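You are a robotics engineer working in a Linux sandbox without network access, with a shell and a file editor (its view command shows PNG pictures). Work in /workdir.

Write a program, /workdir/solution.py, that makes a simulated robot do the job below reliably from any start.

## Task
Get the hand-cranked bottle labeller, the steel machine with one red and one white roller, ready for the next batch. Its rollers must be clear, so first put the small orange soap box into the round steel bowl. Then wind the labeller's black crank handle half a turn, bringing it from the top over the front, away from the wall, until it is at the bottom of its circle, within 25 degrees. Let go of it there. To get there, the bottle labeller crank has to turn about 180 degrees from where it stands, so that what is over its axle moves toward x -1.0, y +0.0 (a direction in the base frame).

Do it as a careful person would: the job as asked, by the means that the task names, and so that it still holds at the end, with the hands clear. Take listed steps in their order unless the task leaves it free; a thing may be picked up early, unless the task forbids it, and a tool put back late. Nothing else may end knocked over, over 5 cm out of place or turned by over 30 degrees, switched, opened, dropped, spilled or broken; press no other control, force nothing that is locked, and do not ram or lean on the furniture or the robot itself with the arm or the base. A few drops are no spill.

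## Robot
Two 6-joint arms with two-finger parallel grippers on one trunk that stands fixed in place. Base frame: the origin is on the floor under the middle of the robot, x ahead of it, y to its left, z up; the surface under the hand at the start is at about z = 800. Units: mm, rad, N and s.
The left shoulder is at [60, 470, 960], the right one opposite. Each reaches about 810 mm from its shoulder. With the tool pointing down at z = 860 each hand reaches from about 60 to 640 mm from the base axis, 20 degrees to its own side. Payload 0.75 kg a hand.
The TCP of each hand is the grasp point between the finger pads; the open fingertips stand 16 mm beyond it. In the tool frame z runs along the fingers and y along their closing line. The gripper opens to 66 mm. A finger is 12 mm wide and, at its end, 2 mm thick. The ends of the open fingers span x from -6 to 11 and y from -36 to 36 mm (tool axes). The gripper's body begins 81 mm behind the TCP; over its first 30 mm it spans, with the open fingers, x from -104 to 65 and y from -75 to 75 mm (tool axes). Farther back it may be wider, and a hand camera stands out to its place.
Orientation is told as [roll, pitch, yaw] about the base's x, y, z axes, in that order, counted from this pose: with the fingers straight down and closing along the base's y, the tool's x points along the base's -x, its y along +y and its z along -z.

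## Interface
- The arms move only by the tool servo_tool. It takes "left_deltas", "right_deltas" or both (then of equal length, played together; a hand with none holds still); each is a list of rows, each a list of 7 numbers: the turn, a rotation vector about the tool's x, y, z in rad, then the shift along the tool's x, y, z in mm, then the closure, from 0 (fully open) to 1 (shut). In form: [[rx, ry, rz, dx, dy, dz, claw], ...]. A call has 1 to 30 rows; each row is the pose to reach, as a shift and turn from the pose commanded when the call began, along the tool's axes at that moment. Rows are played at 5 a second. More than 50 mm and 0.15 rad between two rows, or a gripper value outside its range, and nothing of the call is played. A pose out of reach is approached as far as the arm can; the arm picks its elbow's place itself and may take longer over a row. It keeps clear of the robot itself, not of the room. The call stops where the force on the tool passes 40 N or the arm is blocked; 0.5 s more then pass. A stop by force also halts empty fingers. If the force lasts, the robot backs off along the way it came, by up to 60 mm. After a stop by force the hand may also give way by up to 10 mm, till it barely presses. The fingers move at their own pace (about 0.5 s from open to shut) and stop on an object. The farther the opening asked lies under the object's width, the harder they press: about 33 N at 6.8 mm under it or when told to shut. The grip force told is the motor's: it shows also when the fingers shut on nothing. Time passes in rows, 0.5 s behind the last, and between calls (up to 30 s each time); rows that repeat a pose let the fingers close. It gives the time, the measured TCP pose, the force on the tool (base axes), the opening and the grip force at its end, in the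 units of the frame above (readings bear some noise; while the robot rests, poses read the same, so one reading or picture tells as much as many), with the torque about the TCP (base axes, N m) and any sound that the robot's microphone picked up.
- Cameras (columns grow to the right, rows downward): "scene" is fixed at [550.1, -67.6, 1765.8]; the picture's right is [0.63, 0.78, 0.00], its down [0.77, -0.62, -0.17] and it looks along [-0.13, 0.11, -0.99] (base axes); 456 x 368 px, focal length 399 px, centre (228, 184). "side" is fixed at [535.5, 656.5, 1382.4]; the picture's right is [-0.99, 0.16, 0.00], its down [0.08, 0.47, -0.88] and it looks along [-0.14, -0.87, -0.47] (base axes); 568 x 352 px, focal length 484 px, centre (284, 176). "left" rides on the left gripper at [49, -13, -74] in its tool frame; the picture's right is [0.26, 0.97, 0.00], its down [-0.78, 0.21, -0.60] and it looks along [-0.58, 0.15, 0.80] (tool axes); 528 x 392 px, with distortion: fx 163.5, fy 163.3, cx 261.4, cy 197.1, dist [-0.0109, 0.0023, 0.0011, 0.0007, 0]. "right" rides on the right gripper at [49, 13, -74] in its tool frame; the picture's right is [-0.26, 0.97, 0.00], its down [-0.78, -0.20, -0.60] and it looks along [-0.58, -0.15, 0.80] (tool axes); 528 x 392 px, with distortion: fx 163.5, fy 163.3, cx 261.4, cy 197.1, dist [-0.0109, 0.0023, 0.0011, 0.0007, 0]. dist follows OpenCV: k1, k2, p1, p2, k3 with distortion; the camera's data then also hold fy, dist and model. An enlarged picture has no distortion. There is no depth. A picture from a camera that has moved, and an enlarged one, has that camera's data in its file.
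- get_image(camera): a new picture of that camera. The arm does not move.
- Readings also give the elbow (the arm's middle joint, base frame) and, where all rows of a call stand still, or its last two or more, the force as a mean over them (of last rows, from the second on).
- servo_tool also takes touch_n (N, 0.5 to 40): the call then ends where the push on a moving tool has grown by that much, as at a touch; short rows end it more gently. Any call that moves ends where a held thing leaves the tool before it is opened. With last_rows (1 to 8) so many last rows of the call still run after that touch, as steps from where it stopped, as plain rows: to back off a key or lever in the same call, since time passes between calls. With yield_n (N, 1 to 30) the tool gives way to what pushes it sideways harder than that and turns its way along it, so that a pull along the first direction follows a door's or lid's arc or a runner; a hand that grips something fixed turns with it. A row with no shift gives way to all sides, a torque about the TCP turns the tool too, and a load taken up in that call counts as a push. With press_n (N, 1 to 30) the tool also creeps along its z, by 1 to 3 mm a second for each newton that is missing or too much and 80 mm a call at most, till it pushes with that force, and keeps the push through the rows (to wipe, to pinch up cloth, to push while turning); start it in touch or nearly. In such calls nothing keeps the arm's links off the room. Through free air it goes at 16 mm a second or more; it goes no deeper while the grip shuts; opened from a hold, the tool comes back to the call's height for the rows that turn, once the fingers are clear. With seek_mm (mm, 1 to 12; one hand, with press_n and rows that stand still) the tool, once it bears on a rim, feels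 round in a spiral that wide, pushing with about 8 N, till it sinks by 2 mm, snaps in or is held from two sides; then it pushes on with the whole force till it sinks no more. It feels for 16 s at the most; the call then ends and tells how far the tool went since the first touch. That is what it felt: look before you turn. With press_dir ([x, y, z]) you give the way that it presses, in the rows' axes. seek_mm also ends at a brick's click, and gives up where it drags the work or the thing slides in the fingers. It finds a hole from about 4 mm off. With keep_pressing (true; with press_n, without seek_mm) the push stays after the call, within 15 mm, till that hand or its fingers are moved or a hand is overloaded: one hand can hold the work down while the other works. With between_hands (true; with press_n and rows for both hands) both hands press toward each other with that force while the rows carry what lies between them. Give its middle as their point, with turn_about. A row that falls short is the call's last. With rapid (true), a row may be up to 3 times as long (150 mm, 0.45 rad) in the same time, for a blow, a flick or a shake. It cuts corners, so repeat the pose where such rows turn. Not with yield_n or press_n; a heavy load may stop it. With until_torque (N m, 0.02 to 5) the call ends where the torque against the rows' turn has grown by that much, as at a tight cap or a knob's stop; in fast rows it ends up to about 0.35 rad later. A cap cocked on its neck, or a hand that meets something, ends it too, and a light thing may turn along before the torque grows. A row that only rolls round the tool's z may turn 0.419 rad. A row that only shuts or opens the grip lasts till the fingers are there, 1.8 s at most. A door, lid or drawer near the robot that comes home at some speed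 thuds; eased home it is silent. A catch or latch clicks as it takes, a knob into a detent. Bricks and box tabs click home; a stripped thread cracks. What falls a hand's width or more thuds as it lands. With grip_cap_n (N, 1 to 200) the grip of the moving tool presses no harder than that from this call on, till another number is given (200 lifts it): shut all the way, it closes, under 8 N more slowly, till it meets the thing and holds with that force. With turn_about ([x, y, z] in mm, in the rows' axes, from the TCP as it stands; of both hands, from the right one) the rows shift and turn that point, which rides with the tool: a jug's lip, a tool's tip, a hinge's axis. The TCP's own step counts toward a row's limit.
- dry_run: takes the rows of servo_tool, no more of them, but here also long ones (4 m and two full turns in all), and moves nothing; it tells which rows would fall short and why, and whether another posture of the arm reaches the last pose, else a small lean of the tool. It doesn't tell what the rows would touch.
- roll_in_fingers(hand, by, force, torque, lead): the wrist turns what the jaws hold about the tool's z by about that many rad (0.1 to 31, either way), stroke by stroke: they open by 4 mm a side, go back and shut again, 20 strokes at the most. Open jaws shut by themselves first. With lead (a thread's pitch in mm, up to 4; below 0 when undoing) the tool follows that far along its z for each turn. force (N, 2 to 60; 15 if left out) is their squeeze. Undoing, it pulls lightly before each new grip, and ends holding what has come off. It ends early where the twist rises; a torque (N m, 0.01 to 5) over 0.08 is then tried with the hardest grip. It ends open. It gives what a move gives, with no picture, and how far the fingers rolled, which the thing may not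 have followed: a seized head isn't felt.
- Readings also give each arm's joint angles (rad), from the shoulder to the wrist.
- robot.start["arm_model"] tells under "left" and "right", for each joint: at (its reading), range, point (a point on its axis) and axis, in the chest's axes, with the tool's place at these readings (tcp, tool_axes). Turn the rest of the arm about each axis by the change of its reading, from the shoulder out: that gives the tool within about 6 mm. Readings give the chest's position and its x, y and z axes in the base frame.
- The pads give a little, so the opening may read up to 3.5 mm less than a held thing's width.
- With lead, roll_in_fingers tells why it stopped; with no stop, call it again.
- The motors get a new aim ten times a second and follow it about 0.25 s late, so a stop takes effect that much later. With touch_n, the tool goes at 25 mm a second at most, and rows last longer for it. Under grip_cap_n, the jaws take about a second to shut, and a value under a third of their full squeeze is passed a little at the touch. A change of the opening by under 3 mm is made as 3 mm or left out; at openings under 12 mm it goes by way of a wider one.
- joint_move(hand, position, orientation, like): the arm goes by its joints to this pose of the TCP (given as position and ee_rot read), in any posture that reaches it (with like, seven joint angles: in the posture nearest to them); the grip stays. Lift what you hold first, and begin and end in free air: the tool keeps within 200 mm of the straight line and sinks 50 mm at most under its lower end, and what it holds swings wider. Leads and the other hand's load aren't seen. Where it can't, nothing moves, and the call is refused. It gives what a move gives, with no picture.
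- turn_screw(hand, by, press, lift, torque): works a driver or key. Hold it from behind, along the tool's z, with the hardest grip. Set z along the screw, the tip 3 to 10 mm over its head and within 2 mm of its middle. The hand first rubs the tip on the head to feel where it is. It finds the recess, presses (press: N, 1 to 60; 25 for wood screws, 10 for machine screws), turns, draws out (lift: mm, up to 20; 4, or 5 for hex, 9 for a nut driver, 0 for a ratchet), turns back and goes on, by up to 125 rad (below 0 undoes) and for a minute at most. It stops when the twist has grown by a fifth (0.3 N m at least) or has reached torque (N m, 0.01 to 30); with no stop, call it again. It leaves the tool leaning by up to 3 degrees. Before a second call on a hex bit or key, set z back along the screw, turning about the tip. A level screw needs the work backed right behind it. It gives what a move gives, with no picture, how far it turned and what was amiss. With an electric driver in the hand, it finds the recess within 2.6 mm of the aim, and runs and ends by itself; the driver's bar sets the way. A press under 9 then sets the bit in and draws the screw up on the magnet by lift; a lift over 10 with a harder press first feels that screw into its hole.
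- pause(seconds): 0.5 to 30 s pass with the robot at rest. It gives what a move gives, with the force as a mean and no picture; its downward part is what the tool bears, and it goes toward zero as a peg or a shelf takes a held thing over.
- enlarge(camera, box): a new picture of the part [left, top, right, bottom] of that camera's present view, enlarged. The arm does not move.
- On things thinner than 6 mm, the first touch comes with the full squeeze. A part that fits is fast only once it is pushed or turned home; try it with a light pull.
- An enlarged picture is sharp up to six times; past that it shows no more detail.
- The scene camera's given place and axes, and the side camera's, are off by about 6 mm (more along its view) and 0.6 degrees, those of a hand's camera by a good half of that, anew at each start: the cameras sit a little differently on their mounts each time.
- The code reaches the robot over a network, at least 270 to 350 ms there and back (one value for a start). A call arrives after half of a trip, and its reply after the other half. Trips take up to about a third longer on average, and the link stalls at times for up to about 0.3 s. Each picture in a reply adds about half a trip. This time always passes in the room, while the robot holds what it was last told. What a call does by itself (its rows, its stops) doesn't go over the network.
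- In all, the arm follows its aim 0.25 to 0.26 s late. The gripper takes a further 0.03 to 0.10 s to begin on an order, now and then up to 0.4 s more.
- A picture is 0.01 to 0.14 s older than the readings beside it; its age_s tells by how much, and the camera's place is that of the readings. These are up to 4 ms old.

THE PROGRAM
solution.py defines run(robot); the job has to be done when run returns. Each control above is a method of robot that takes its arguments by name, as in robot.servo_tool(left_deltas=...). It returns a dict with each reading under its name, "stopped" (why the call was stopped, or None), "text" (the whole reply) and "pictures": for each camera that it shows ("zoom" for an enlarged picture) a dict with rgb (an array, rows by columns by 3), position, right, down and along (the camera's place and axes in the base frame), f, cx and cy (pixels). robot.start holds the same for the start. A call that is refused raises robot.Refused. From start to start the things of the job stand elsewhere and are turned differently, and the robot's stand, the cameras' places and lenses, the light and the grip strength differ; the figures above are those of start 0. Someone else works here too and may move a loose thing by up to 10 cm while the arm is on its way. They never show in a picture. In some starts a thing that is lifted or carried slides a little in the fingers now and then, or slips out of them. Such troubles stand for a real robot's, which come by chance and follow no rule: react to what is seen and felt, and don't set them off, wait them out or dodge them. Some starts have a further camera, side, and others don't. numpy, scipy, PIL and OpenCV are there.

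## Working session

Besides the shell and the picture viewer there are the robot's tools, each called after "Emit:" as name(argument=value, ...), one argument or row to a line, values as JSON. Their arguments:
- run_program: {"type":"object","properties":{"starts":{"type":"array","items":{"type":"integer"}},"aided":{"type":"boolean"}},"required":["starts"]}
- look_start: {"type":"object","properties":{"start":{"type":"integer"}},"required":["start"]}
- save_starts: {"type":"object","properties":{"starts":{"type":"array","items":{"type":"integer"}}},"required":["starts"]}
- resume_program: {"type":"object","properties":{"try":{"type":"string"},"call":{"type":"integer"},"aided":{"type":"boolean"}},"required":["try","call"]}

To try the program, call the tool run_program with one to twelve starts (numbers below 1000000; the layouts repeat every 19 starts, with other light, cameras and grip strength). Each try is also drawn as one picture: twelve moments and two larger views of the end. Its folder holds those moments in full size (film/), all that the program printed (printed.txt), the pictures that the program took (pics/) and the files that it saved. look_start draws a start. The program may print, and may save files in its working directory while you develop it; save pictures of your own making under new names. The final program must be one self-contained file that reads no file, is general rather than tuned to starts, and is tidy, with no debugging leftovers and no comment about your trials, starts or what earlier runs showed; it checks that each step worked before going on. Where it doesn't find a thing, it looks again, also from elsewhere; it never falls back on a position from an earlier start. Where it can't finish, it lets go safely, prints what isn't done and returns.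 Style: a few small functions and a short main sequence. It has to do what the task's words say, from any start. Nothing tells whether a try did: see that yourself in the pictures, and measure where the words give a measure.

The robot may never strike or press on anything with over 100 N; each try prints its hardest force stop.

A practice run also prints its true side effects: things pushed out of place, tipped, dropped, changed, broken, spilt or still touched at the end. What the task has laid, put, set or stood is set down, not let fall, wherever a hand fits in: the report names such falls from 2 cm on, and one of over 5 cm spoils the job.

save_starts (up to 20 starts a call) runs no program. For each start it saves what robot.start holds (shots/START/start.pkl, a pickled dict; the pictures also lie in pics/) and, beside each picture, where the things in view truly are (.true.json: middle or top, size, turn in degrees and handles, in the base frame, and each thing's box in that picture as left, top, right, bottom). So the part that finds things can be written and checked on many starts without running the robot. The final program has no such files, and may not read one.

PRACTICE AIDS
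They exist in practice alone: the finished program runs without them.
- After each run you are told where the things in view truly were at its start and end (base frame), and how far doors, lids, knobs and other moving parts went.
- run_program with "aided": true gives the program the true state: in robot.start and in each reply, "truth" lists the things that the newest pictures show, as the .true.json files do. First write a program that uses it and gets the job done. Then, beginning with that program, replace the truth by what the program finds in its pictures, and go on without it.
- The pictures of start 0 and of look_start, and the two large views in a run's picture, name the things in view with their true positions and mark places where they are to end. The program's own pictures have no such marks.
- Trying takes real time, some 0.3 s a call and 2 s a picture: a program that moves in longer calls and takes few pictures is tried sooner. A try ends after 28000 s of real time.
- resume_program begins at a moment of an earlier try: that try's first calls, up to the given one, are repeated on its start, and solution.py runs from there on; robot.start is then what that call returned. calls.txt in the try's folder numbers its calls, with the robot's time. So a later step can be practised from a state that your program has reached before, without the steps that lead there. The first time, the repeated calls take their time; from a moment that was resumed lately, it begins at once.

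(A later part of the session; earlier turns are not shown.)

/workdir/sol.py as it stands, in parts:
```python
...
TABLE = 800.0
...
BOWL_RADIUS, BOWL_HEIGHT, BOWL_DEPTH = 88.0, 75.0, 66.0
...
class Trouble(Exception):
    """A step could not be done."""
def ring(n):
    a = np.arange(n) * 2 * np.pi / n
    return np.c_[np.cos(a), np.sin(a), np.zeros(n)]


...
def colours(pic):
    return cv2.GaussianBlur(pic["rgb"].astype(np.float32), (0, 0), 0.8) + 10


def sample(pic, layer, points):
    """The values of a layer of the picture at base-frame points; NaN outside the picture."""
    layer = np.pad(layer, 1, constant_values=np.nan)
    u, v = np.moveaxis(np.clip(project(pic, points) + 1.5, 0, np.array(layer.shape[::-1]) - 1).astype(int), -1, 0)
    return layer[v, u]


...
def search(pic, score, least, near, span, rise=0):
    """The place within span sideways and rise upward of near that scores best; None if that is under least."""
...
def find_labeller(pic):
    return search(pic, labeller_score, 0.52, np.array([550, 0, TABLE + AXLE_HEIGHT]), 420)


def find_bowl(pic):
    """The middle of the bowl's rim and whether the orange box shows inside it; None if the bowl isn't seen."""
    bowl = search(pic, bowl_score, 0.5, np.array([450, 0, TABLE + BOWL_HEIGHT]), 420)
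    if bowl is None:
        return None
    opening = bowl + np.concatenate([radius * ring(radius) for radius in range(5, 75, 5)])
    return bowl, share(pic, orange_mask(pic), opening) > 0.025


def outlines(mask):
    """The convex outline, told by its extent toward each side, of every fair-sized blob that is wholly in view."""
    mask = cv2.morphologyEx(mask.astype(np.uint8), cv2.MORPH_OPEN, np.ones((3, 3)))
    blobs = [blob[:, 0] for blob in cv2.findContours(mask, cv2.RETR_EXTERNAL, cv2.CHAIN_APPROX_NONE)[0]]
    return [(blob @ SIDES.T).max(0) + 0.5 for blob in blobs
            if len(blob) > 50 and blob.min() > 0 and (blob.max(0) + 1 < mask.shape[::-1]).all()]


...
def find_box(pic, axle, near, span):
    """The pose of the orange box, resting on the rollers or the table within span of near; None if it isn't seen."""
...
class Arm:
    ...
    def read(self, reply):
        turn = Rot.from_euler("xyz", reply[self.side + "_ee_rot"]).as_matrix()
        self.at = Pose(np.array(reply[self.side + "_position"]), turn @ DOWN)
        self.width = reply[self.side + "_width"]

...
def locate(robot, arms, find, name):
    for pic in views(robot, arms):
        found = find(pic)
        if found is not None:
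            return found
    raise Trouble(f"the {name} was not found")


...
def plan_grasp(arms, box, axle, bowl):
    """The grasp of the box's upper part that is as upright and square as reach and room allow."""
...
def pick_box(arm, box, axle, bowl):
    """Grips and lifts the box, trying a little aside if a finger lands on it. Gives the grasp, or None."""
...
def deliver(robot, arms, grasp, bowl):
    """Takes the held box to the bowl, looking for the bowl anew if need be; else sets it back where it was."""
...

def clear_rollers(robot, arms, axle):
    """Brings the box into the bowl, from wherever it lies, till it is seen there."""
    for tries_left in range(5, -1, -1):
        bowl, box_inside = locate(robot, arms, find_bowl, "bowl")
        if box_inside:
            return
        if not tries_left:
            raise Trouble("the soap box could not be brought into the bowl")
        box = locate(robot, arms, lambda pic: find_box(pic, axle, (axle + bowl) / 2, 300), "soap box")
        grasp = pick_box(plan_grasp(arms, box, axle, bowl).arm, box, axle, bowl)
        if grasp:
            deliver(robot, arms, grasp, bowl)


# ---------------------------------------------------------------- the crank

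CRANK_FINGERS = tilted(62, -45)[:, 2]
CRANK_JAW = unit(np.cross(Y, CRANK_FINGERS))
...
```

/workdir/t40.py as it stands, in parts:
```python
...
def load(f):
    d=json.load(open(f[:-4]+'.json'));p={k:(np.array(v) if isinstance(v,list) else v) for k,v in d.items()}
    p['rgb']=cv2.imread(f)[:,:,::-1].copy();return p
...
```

View /workdir/v/a.png

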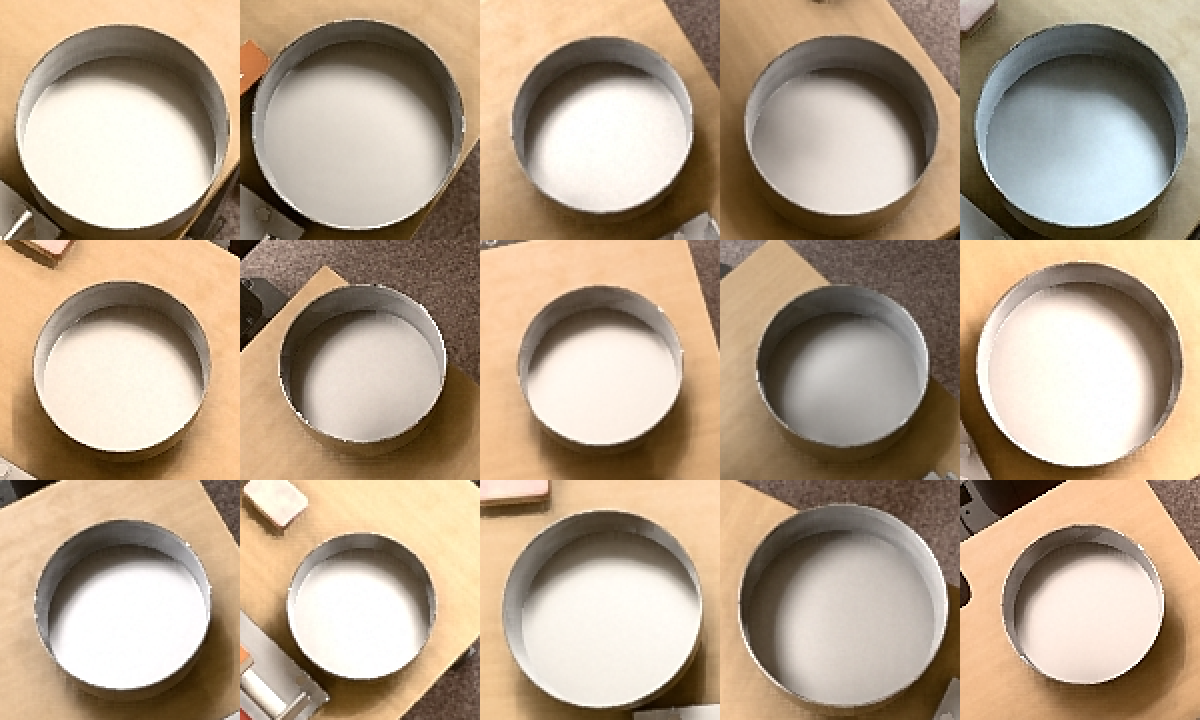

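```bash
cd /workdir; cat > t44.py <<'E'
import pickle
from t40 import *
np.set_printoptions(precision=3,suppress=True,linewidth=170)
out=pickle.load(open('inb.pkl','rb'))
ok=[(f,r) for f,r in out if r is not None and int(f[5:8])>=9]
rows=[]
for f,r in ok:
    pic=load(f);R,G,B=np.moveaxis(colours(pic),-1,0)
    opening = r[0] + np.concatenate([radius * ring(radius) for radius in range(5, 75, 5)])
    w=sample(pic,R-B,opening);w=w-np.nanmedian(w)
    rows.append((f,r[1],np.nanpercentile(w,[99,97.5,95,90])))
lo=[x for x in rows if x[1]<0.012];hi=[x for x in rows if x[1]>=0.012]
print(len(lo),len(hi))
for x in sorted(lo,key=lambda x:-x[2][1])[:14]: print('empty',x[0],round(x[1],3),x[2].round())
for x in sorted(hi,key=lambda x:x[2][1])[:24]: print('full',x[0],round(x[1],3),x[2].round())
E
python t44.py
```

```text
403 103
empty runs/018_start2/pics/005_scene.png 0.0 [39. 38. 37. 35.]
empty runs/018_start2/pics/030_scene.png 0.0 [39. 38. 37. 35.]
empty runs/018_start2/pics/033_scene.png 0.0 [39. 38. 37. 35.]
empty runs/018_start2/pics/034_scene.png 0.0 [39. 38. 37. 35.]
empty runs/018_start2/pics/006_scene.png 0.0 [39. 38. 37. 35.]
empty runs/018_start2/pics/001_scene.png 0.0 [34. 33. 32. 31.]
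empty runs/015_start9008/pics/006_scene.png 0.0 [30. 29. 28. 26.]
empty runs/015_start9008/pics/005_scene.png 0.0 [29. 29. 28. 25.]
empty runs/027_start700002/pics/006_scene.png 0.0 [29. 28. 27. 22.]
empty runs/015_start123456/pics/006_scene.png 0.0 [28. 28. 27. 25.]
empty runs/027_start700002/pics/005_scene.png 0.0 [29. 28. 26. 23.]
empty runs/015_start123456/pics/005_scene.png 0.0 [28. 28. 27. 24.]
empty runs/027_start700002/pics/004_scene.png 0.0 [28. 28. 26. 23.]
empty runs/027_start700004/pics/004_scene.png 0.0 [27. 26. 25. 22.]
full runs/019_start18/pics/069_scene.png 0.038 [83. 66. 48. 15.]
full runs/027_start700008/pics/040_scene.png 0.152 [68. 67. 65. 56.]
full runs/027_start700002/pics/079_scene.png 0.023 [75. 74. 72. 64.]
full runs/027_start700002/pics/190_scene.png 0.019 [76. 74. 71. 61.]
full runs/027_start700002/pics/078_scene.png 0.025 [76. 74. 72. 64.]
full runs/027_start700002/pics/037_scene.png 0.025 [78. 76. 74. 63.]
full runs/027_start700002/pics/117_scene.png 0.023 [79. 76. 73. 66.]
full runs/027_start700002/pics/118_scene.png 0.025 [78. 76. 74. 65.]
full runs/027_start700002/pics/155_scene.png 0.023 [79. 76. 74. 66.]
full runs/027_start700002/pics/154_scene.png 0.025 [78. 77. 74. 65.]
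full runs/027_start700002/pics/038_scene.png 0.025 [79. 77. 75. 62.]
full runs/019_start3/pics/069_scene.png 0.088 [99. 83. 47. 17.]
full runs/014_start3/pics/065_scene.png 0.072 [100.  89.  49.  16.]
full runs/014_start17/pics/091_scene.png 0.12 [95. 94. 92. 77.]
full runs/015_start3002/pics/041_scene.png 0.147 [97. 95. 93. 76.]
full runs/009_start17/pics/037_scene.png 0.12 [98. 96. 94. 81.]
full runs/009_start17/pics/038_scene.png 0.122 [99. 97. 94. 81.]
full runs/017_start33333/pics/040_scene.png 0.143 [99. 98. 97. 76.]
full runs/016_start33333/pics/041_scene.png 0.145 [100.  99.  96.  82.]
full runs/016_start77777/pics/040_scene.png 0.15 [100.  99.  97.  90.]
full runs/016_start22222/pics/041_scene.png 0.17 [104. 103. 102.  88.]
full runs/015_start123456/pics/039_scene.png 0.091 [105. 104. 100.  85.]
full runs/025_start535/pics/038_scene.png 0.15 [106. 104. 102.  89.]
full runs/027_start700010/pics/037_scene.png 0.179 [108. 106. 105.  90.]
```

```bash
cd /workdir; cp sol.py sol_v5.py
python - <<'E'
s=open('sol.py').read()
a=s[s.index("def find_bowl(pic):"):s.index("def outlines(mask):")]
b='''def find_bowl(pic):
    """The middle of the bowl's rim and whether the box shows inside, warmer than the steel; None if it isn't seen."""
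    bowl = search(pic, bowl_score, 0.5, np.array([450, 0, TABLE + BOWL_HEIGHT]), 420)
    if bowl is None:
        return None
    opening = bowl + np.concatenate([radius * ring(radius) for radius in range(5, 75, 5)])
    warmth = sample(pic, colours(pic) @ [1, 0, -1], opening)
    return bowl, np.mean(warmth > np.nanmedian(warmth) + 52) > 0.025


'''
s=s.replace(a,b)
a=s[s.index("def clear_rollers("):s.index("# ---------------------------------------------------------------- the crank")]
b='''def clear_rollers(robot, arms, axle):
    """Brings the box into the bowl, from wherever it lies, till it is seen there."""
    bowl, _ = locate(robot, arms, find_bowl, "bowl")
    for _ in range(5):
        box = locate(robot, arms, lambda pic: find_box(pic, axle, (axle + bowl) / 2, 300), "soap box")
        if norm((box.p - bowl)[:2]) < 0.6 * BOWL_RADIUS:
            return
        grasp = pick_box(plan_grasp(arms, box, axle, bowl).arm, box, axle, bowl)
        if grasp:
            deliver(robot, arms, grasp, bowl)
        bowl, box_inside = locate(robot, arms, find_bowl, "bowl")
        if box_inside:
            return
    raise Trouble("the soap box could not be brought into the bowl")


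'''
s=s.replace(a,b)
open('sol.py','w').write(s)
E
awk 'length>120' sol.py; cat sol.py dev.py > solution.py; ls shots | sort -n | tr '\n' ' '; ls shots/500 shots/500/pics; cat ev.py | head -50
```

```text
0 1 2 3 4 5 6 7 8 9 10 11 12 13 14 15 16 17 18 19 20 21 22 23 24 25 26 27 28 29 30 31 32 33 34 35 36 37 38 500 501 502 503 504 506 507 508 509 510 511 512 513 514 515 516 517 518 519 520 521 522 523 524 525 526 527 528 529 530 531 532 533 534 535 536 537 538 539 540 541 542 543 544 545 546 547 548 549 550 551 552 553 554 555 556 557 558 559 560 shots/500:
pics
start.pkl

shots/500/pics:
000_left.json
000_left.png
000_left.true.json
000_right.json
000_right.png
000_right.true.json
000_scene.json
000_scene.png
000_scene.true.json
000_side.json
000_side.png
000_side.true.json
import pickle,glob,numpy as np,cv2,sys
def chroma(rgb):
    L=np.log(cv2.GaussianBlur(rgb.astype(np.float32),(0,0),0.8)+8);return L[...,0]-L[...,1],L[...,1]-L[...,2]
ims=[]
for run in sorted(glob.glob('runs/006_*')):
    out,LOG=pickle.load(open(run+'/out.pkl','rb'));D={o[0]:o for o in out}
    row=[]
    for tag in ('scenez','box_pre','up'):
        rgb=D[tag][5]['rgb'];u,v=chroma(rgb)
        a=cv2.resize(rgb[...,::-1],(300,230));e=np.clip((u-0.5*v)*400,0,255).astype(np.uint8)
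        row+=[a,cv2.resize(cv2.applyColorMap(e,cv2.COLORMAP_TURBO),(300,230))]
    ims.append(np.hstack(row))
cv2.imwrite('v/a.png',np.vstack(ims))
```

Emit:
save_starts(
  starts=[600,601,602,603,604,605,607,608,609,610,611,612,613,614,615,616,617,618,619,620],
)

```text
shots/600: start.pkl, pics/000_scene.true.json, pics/000_right.true.json, pics/000_left.true.json, pics/000_side.true.json
shots/601: start.pkl, pics/000_scene.true.json, pics/000_right.true.json, pics/000_left.true.json, pics/000_side.true.json
shots/602: start.pkl, pics/000_scene.true.json, pics/000_right.true.json, pics/000_left.true.json, pics/000_side.true.json
shots/603: start.pkl, pics/000_scene.true.json, pics/000_right.true.json, pics/000_left.true.json, pics/000_side.true.json
shots/604: start.pkl, pics/000_scene.true.json, pics/000_right.true.json, pics/000_left.true.json, pics/000_side.true.json
shots/605: start.pkl, pics/000_scene.true.json, pics/000_right.true.json, pics/000_left.true.json, pics/000_side.true.json
shots/607: start.pkl, pics/000_scene.true.json, pics/000_right.true.json, pics/000_left.true.json, pics/000_side.true.json
shots/608: start.pkl, pics/000_scene.true.json, pics/000_right.true.json, pics/000_left.true.json, pics/000_side.true.json
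shots/609: start.pkl, pics/000_scene.true.json, pics/000_right.true.json, pics/000_left.true.json, pics/000_side.true.json
shots/610: start.pkl, pics/000_scene.true.json, pics/000_right.true.json, pics/000_left.true.json, pics/000_side.true.json
shots/611: start.pkl, pics/000_scene.true.json, pics/000_right.true.json, pics/000_left.true.json, pics/000_side.true.json
shots/612: start.pkl, pics/000_scene.true.json, pics/000_right.true.json, pics/000_left.true.json, pics/000_side.true.json
shots/613: start.pkl, pics/000_scene.true.json, pics/000_right.true.json, pics/000_left.true.json, pics/000_side.true.json
shots/614: start.pkl, pics/000_scene.true.json, pics/000_right.true.json, pics/000_left.true.json, pics/000_side.true.json
shots/615: start.pkl, pics/000_scene.true.json, pics/000_right.true.json, pics/000_left.true.json, pics/000_side.true.json
shots/616: start.pkl, pics/000_scene.true.json, pics/000_right.true.json, pics/000_left.true.json, pics/000_side.true.json
shots/617: start.pkl, pics/000_scene.true.json, pics/000_right.true.json, pics/000_left.true.json, pics/000_side.true.json
shots/618: start.pkl, pics/000_scene.true.json, pics/000_right.true.json, pics/000_left.true.json, pics/000_side.true.json
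shots/619: start.pkl, pics/000_scene.true.json, pics/000_right.true.json, pics/000_left.true.json, pics/000_side.true.json
shots/620: start.pkl, pics/000_scene.true.json, pics/000_right.true.json, pics/000_left.true.json, pics/000_side.true.json
```

Emit:
save_starts(
  starts=[621,622,623,624,625,626,627,628,629,630,631,632,633,634,635,636,637,638,639,640],
)

```text
shots/621: start.pkl, pics/000_scene.true.json, pics/000_right.true.json, pics/000_left.true.json, pics/000_side.true.json
shots/622: start.pkl, pics/000_scene.true.json, pics/000_right.true.json, pics/000_left.true.json, pics/000_side.true.json
shots/623: start.pkl, pics/000_scene.true.json, pics/000_right.true.json, pics/000_left.true.json, pics/000_side.true.json
shots/624: start.pkl, pics/000_scene.true.json, pics/000_right.true.json, pics/000_left.true.json, pics/000_side.true.json
shots/625: start.pkl, pics/000_scene.true.json, pics/000_right.true.json, pics/000_left.true.json, pics/000_side.true.json
shots/626: start.pkl, pics/000_scene.true.json, pics/000_right.true.json, pics/000_left.true.json, pics/000_side.true.json
shots/627: start.pkl, pics/000_scene.true.json, pics/000_right.true.json, pics/000_left.true.json, pics/000_side.true.json
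shots/628: start.pkl, pics/000_scene.true.json, pics/000_right.true.json, pics/000_left.true.json, pics/000_side.true.json
shots/629: start.pkl, pics/000_scene.true.json, pics/000_right.true.json, pics/000_left.true.json, pics/000_side.true.json
shots/630: start.pkl, pics/000_scene.true.json, pics/000_right.true.json, pics/000_left.true.json, pics/000_side.true.json
shots/631: start.pkl, pics/000_scene.true.json, pics/000_right.true.json, pics/000_left.true.json, pics/000_side.true.json
shots/632: start.pkl, pics/000_scene.true.json, pics/000_right.true.json, pics/000_left.true.json, pics/000_side.true.json
shots/633: start.pkl, pics/000_scene.true.json, pics/000_right.true.json, pics/000_left.true.json, pics/000_side.true.json
shots/634: start.pkl, pics/000_scene.true.json, pics/000_right.true.json, pics/000_left.true.json, pics/000_side.true.json
shots/635: start.pkl, pics/000_scene.true.json, pics/000_right.true.json, pics/000_left.true.json, pics/000_side.true.json
shots/636: start.pkl, pics/000_scene.true.json, pics/000_right.true.json, pics/000_left.true.json, pics/000_side.true.json
shots/637: start.pkl, pics/000_scene.true.json, pics/000_right.true.json, pics/000_left.true.json, pics/000_side.true.json
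shots/638: start.pkl, pics/000_scene.true.json, pics/000_right.true.json, pics/000_left.true.json, pics/000_side.true.json
shots/639: start.pkl, pics/000_scene.true.json, pics/000_right.true.json, pics/000_left.true.json, pics/000_side.true.json
shots/640: start.pkl, pics/000_scene.true.json, pics/000_right.true.json, pics/000_left.true.json, pics/000_side.true.json
```

Emit:
save_starts(
  starts=[641,642,643,644,645,646,647,648,649,650,651,652,653,654,655,656,657,658,659,660],
)

```text
shots/641: start.pkl, pics/000_scene.true.json, pics/000_right.true.json, pics/000_left.true.json, pics/000_side.true.json
shots/642: start.pkl, pics/000_scene.true.json, pics/000_right.true.json, pics/000_left.true.json, pics/000_side.true.json
shots/643: start.pkl, pics/000_scene.true.json, pics/000_right.true.json, pics/000_left.true.json, pics/000_side.true.json
shots/644: start.pkl, pics/000_scene.true.json, pics/000_right.true.json, pics/000_left.true.json, pics/000_side.true.json
shots/645: start.pkl, pics/000_scene.true.json, pics/000_right.true.json, pics/000_left.true.json, pics/000_side.true.json
shots/646: start.pkl, pics/000_scene.true.json, pics/000_right.true.json, pics/000_left.true.json, pics/000_side.true.json
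shots/647: start.pkl, pics/000_scene.true.json, pics/000_right.true.json, pics/000_left.true.json, pics/000_side.true.json
shots/648: start.pkl, pics/000_scene.true.json, pics/000_right.true.json, pics/000_left.true.json, pics/000_side.true.json
shots/649: start.pkl, pics/000_scene.true.json, pics/000_right.true.json, pics/000_left.true.json, pics/000_side.true.json
shots/650: start.pkl, pics/000_scene.true.json, pics/000_right.true.json, pics/000_left.true.json, pics/000_side.true.json
shots/651: start.pkl, pics/000_scene.true.json, pics/000_right.true.json, pics/000_left.true.json, pics/000_side.true.json
shots/652: start.pkl, pics/000_scene.true.json, pics/000_right.true.json, pics/000_left.true.json, pics/000_side.true.json
shots/653: start.pkl, pics/000_scene.true.json, pics/000_right.true.json, pics/000_left.true.json, pics/000_side.true.json
shots/654: start.pkl, pics/000_scene.true.json, pics/000_right.true.json, pics/000_left.true.json, pics/000_side.true.json
shots/655: start.pkl, pics/000_scene.true.json, pics/000_right.true.json, pics/000_left.true.json, pics/000_side.true.json
shots/656: start.pkl, pics/000_scene.true.json, pics/000_right.true.json, pics/000_left.true.json, pics/000_side.true.json
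shots/657: start.pkl, pics/000_scene.true.json, pics/000_right.true.json, pics/000_left.true.json, pics/000_side.true.json
shots/658: start.pkl, pics/000_scene.true.json, pics/000_right.true.json, pics/000_left.true.json, pics/000_side.true.json
shots/659: start.pkl, pics/000_scene.true.json, pics/000_right.true.json, pics/000_left.true.json, pics/000_side.true.json
shots/660: start.pkl, pics/000_scene.true.json, pics/000_right.true.json, pics/000_left.true.json, pics/000_side.true.json
```

Emit:
save_starts(
  starts=[661,662,663,664,665,666,667,668,669,670,671,672,673,674,675,676,677,678,679,680],
)

```text
shots/661: start.pkl, pics/000_scene.true.json, pics/000_right.true.json, pics/000_left.true.json, pics/000_side.true.json
shots/662: start.pkl, pics/000_scene.true.json, pics/000_right.true.json, pics/000_left.true.json, pics/000_side.true.json
shots/663: start.pkl, pics/000_scene.true.json, pics/000_right.true.json, pics/000_left.true.json, pics/000_side.true.json
shots/664: start.pkl, pics/000_scene.true.json, pics/000_right.true.json, pics/000_left.true.json, pics/000_side.true.json
shots/665: start.pkl, pics/000_scene.true.json, pics/000_right.true.json, pics/000_left.true.json, pics/000_side.true.json
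shots/666: start.pkl, pics/000_scene.true.json, pics/000_right.true.json, pics/000_left.true.json, pics/000_side.true.json
shots/667: start.pkl, pics/000_scene.true.json, pics/000_right.true.json, pics/000_left.true.json, pics/000_side.true.json
shots/668: start.pkl, pics/000_scene.true.json, pics/000_right.true.json, pics/000_left.true.json, pics/000_side.true.json
shots/669: start.pkl, pics/000_scene.true.json, pics/000_right.true.json, pics/000_left.true.json, pics/000_side.true.json
shots/670: start.pkl, pics/000_scene.true.json, pics/000_right.true.json, pics/000_left.true.json, pics/000_side.true.json
shots/671: start.pkl, pics/000_scene.true.json, pics/000_right.true.json, pics/000_left.true.json, pics/000_side.true.json
shots/672: start.pkl, pics/000_scene.true.json, pics/000_right.true.json, pics/000_left.true.json, pics/000_side.true.json
shots/673: start.pkl, pics/000_scene.true.json, pics/000_right.true.json, pics/000_left.true.json, pics/000_side.true.json
shots/674: start.pkl, pics/000_scene.true.json, pics/000_right.true.json, pics/000_left.true.json, pics/000_side.true.json
shots/675: start.pkl, pics/000_scene.true.json, pics/000_right.true.json, pics/000_left.true.json, pics/000_side.true.json
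shots/676: start.pkl, pics/000_scene.true.json, pics/000_right.true.json, pics/000_left.true.json, pics/000_side.true.json
shots/677: start.pkl, pics/000_scene.true.json, pics/000_right.true.json, pics/000_left.true.json, pics/000_side.true.json
shots/678: start.pkl, pics/000_scene.true.json, pics/000_right.true.json, pics/000_left.true.json, pics/000_side.true.json
shots/679: start.pkl, pics/000_scene.true.json, pics/000_right.true.json, pics/000_left.true.json, pics/000_side.true.json
shots/680: start.pkl, pics/000_scene.true.json, pics/000_right.true.json, pics/000_left.true.json, pics/000_side.true.json
```

Emit:
save_starts(
  starts=[681,682,683,684,685,686,687,688,689,690,691,692,693,694,695,696,697,698,699,700],
)

```text
shots/681: start.pkl, pics/000_scene.true.json, pics/000_right.true.json, pics/000_left.true.json, pics/000_side.true.json
shots/682: start.pkl, pics/000_scene.true.json, pics/000_right.true.json, pics/000_left.true.json, pics/000_side.true.json
shots/683: start.pkl, pics/000_scene.true.json, pics/000_right.true.json, pics/000_left.true.json, pics/000_side.true.json
shots/684: start.pkl, pics/000_scene.true.json, pics/000_right.true.json, pics/000_left.true.json, pics/000_side.true.json
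shots/685: start.pkl, pics/000_scene.true.json, pics/000_right.true.json, pics/000_left.true.json, pics/000_side.true.json
shots/686: start.pkl, pics/000_scene.true.json, pics/000_right.true.json, pics/000_left.true.json, pics/000_side.true.json
shots/687: start.pkl, pics/000_scene.true.json, pics/000_right.true.json, pics/000_left.true.json, pics/000_side.true.json
shots/688: start.pkl, pics/000_scene.true.json, pics/000_right.true.json, pics/000_left.true.json, pics/000_side.true.json
shots/689: start.pkl, pics/000_scene.true.json, pics/000_right.true.json, pics/000_left.true.json, pics/000_side.true.json
shots/690: start.pkl, pics/000_scene.true.json, pics/000_right.true.json, pics/000_left.true.json, pics/000_side.true.json
shots/691: start.pkl, pics/000_scene.true.json, pics/000_right.true.json, pics/000_left.true.json, pics/000_side.true.json
shots/692: start.pkl, pics/000_scene.true.json, pics/000_right.true.json, pics/000_left.true.json, pics/000_side.true.json
shots/693: start.pkl, pics/000_scene.true.json, pics/000_right.true.json, pics/000_left.true.json, pics/000_side.true.json
shots/694: start.pkl, pics/000_scene.true.json, pics/000_right.true.json, pics/000_left.true.json, pics/000_side.true.json
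shots/695: start.pkl, pics/000_scene.true.json, pics/000_right.true.json, pics/000_left.true.json, pics/000_side.true.json
shots/696: start.pkl, pics/000_scene.true.json, pics/000_right.true.json, pics/000_left.true.json, pics/000_side.true.json
shots/697: start.pkl, pics/000_scene.true.json, pics/000_right.true.json, pics/000_left.true.json, pics/000_side.true.json
shots/698: start.pkl, pics/000_scene.true.json, pics/000_right.true.json, pics/000_left.true.json, pics/000_side.true.json
shots/699: start.pkl, pics/000_scene.true.json, pics/000_right.true.json, pics/000_left.true.json, pics/000_side.true.json
shots/700: start.pkl, pics/000_scene.true.json, pics/000_right.true.json, pics/000_left.true.json, pics/000_side.true.json
```

```bash
cd /workdir; python - <<'E'
import json
print(json.load(open('shots/600/pics/000_scene.true.json'))['things'][0])
E
cat > t45.py <<'E'
import glob,pickle,json
from multiprocessing import Pool
from sol import *
def one(i):
    s=pickle.load(open(f'shots/{i}/start.pkl','rb'));T={}
    for c in s['pictures']:
        for t in json.load(open(f'shots/{i}/pics/000_{c}.true.json'))['things']: T.setdefault(t['name'],t)
    pic=s['pictures']['scene']
    box=np.array(T['picked soap box']['centre']);bw=np.array(T['steel wash bowl']['centre'])
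    ax=box+[20,0,-42]
    a=find_labeller(pic);b=find_bowl(pic)
    bx=find_box(pic,a if a is not None else ax,(ax+bw)/2,300)
    st={}
    for c in ('scene','left','right'):
        rgb=s['pictures'][c]['rgb'].astype(float)
        st[c]=(np.mean(rgb[...,0]>=250),np.percentile(rgb.mean(-1),75),np.log(rgb[...,0].mean()/rgb[...,2].mean()),np.log(rgb[...,1].mean()**2/rgb[...,2].mean()/rgb[...,0].mean()))
    return i,None if a is None else a-ax,None if b is None else (b[0]-bw,b[1]),None if bx is None else bx.p-box,st,'side' in s['pictures']
if __name__=='__main__':
    ids=sorted(int(d.split('/')[1]) for d in glob.glob('shots/*'))
    with Pool(2) as p: out=p.map(one,ids)
    pickle.dump(out,open('scan.pkl','wb'))
E
OMP_NUM_THREADS=1 timeout 575 python t45.py; cat > t46.py <<'E'
import pickle,numpy as np
from numpy.linalg import norm
np.set_printoptions(precision=0,suppress=True,linewidth=170)
out=pickle.load(open('scan.pkl','rb'));print(len(out),'with side',sum(o[5] for o in out))
print('labeller missed',[o[0] for o in out if o[1] is None],'wrong',[(o[0],o[1]) for o in out if o[1] is not None and norm(o[1])>45])
print('bowl missed',[o[0] for o in out if o[2] is None],'wrong',[(o[0],o[2][0]) for o in out if o[2] is not None and norm(o[2][0][:2])>45],'inside',[o[0] for o in out if o[2] is not None and o[2][1]])
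print('box missed',[o[0] for o in out if o[3] is None],'wrong',[(o[0],o[3]) for o in out if o[3] is not None and norm(o[3])>45])
for c in ('scene','left','right'):
    for k,n in enumerate(('clip','p75','r/b','green')):
        S=sorted(out,key=lambda o:o[4][c][k])
        print(c,n,'lo',[(o[0],round(float(o[4][c][k]),2)) for o in S[:4]] if k else '','hi',[(o[0],round(float(o[4][c][k]),2)) for o in S[-4:]])
E
python t46.py
```

```text
{'name': 'picked soap box', 'centre': [628.0, 70.0, 917.0], 'size': [85.0, 32.0, 60.0], 'yaw': 180.0, 'tilt': 2, 'foot_top_z': [886.0, 949.0], 'box': [94, 230, 154, 265]}
199 with side 199
labeller missed [] wrong []
bowl missed [31] wrong [] inside []
box missed [600, 638] wrong []
scene clip lo  hi [(640, 0.23), (657, 0.23), (638, 0.26), (600, 0.42)]
scene p75 lo [(651, 112.0), (30, 128.67), (666, 130.33), (523, 130.67)] hi [(636, 206.67), (550, 214.33), (600, 236.33), (638, 252.33)]
scene r/b lo [(638, -0.08), (610, 0.11), (2, 0.13), (37, 0.14)] hi [(680, 0.53), (547, 0.53), (601, 0.53), (682, 0.57)]
scene green lo [(20, -0.07), (651, -0.06), (22, -0.06), (663, -0.06)] hi [(652, 0.1), (699, 0.11), (647, 0.11), (30, 0.11)]
left clip lo  hi [(700, 0.19), (619, 0.2), (643, 0.21), (621, 0.21)]
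left p75 lo [(8, 111.33), (635, 113.67), (665, 116.33), (556, 117.0)] hi [(621, 188.0), (700, 188.33), (623, 188.67), (643, 191.67)]
left r/b lo [(632, 0.01), (530, 0.11), (506, 0.17), (674, 0.19)] hi [(601, 0.56), (649, 0.61), (682, 0.61), (647, 0.83)]
left green lo [(617, -0.06), (612, -0.04), (514, -0.03), (31, -0.03)] hi [(30, 0.12), (560, 0.12), (689, 0.14), (524, 0.14)]
right clip lo  hi [(685, 0.24), (516, 0.24), (640, 0.24), (638, 0.3)]
right p75 lo [(38, 92.67), (502, 117.0), (652, 117.0), (545, 123.0)] hi [(516, 205.0), (22, 205.33), (640, 209.67), (638, 210.67)]
right r/b lo [(674, 0.11), (20, 0.15), (655, 0.15), (691, 0.15)] hi [(647, 0.51), (699, 0.53), (601, 0.54), (619, 0.58)]
right green lo [(627, -0.09), (608, -0.06), (531, -0.06), (635, -0.05)] hi [(1, 0.1), (30, 0.11), (680, 0.12), (524, 0.13)]
```

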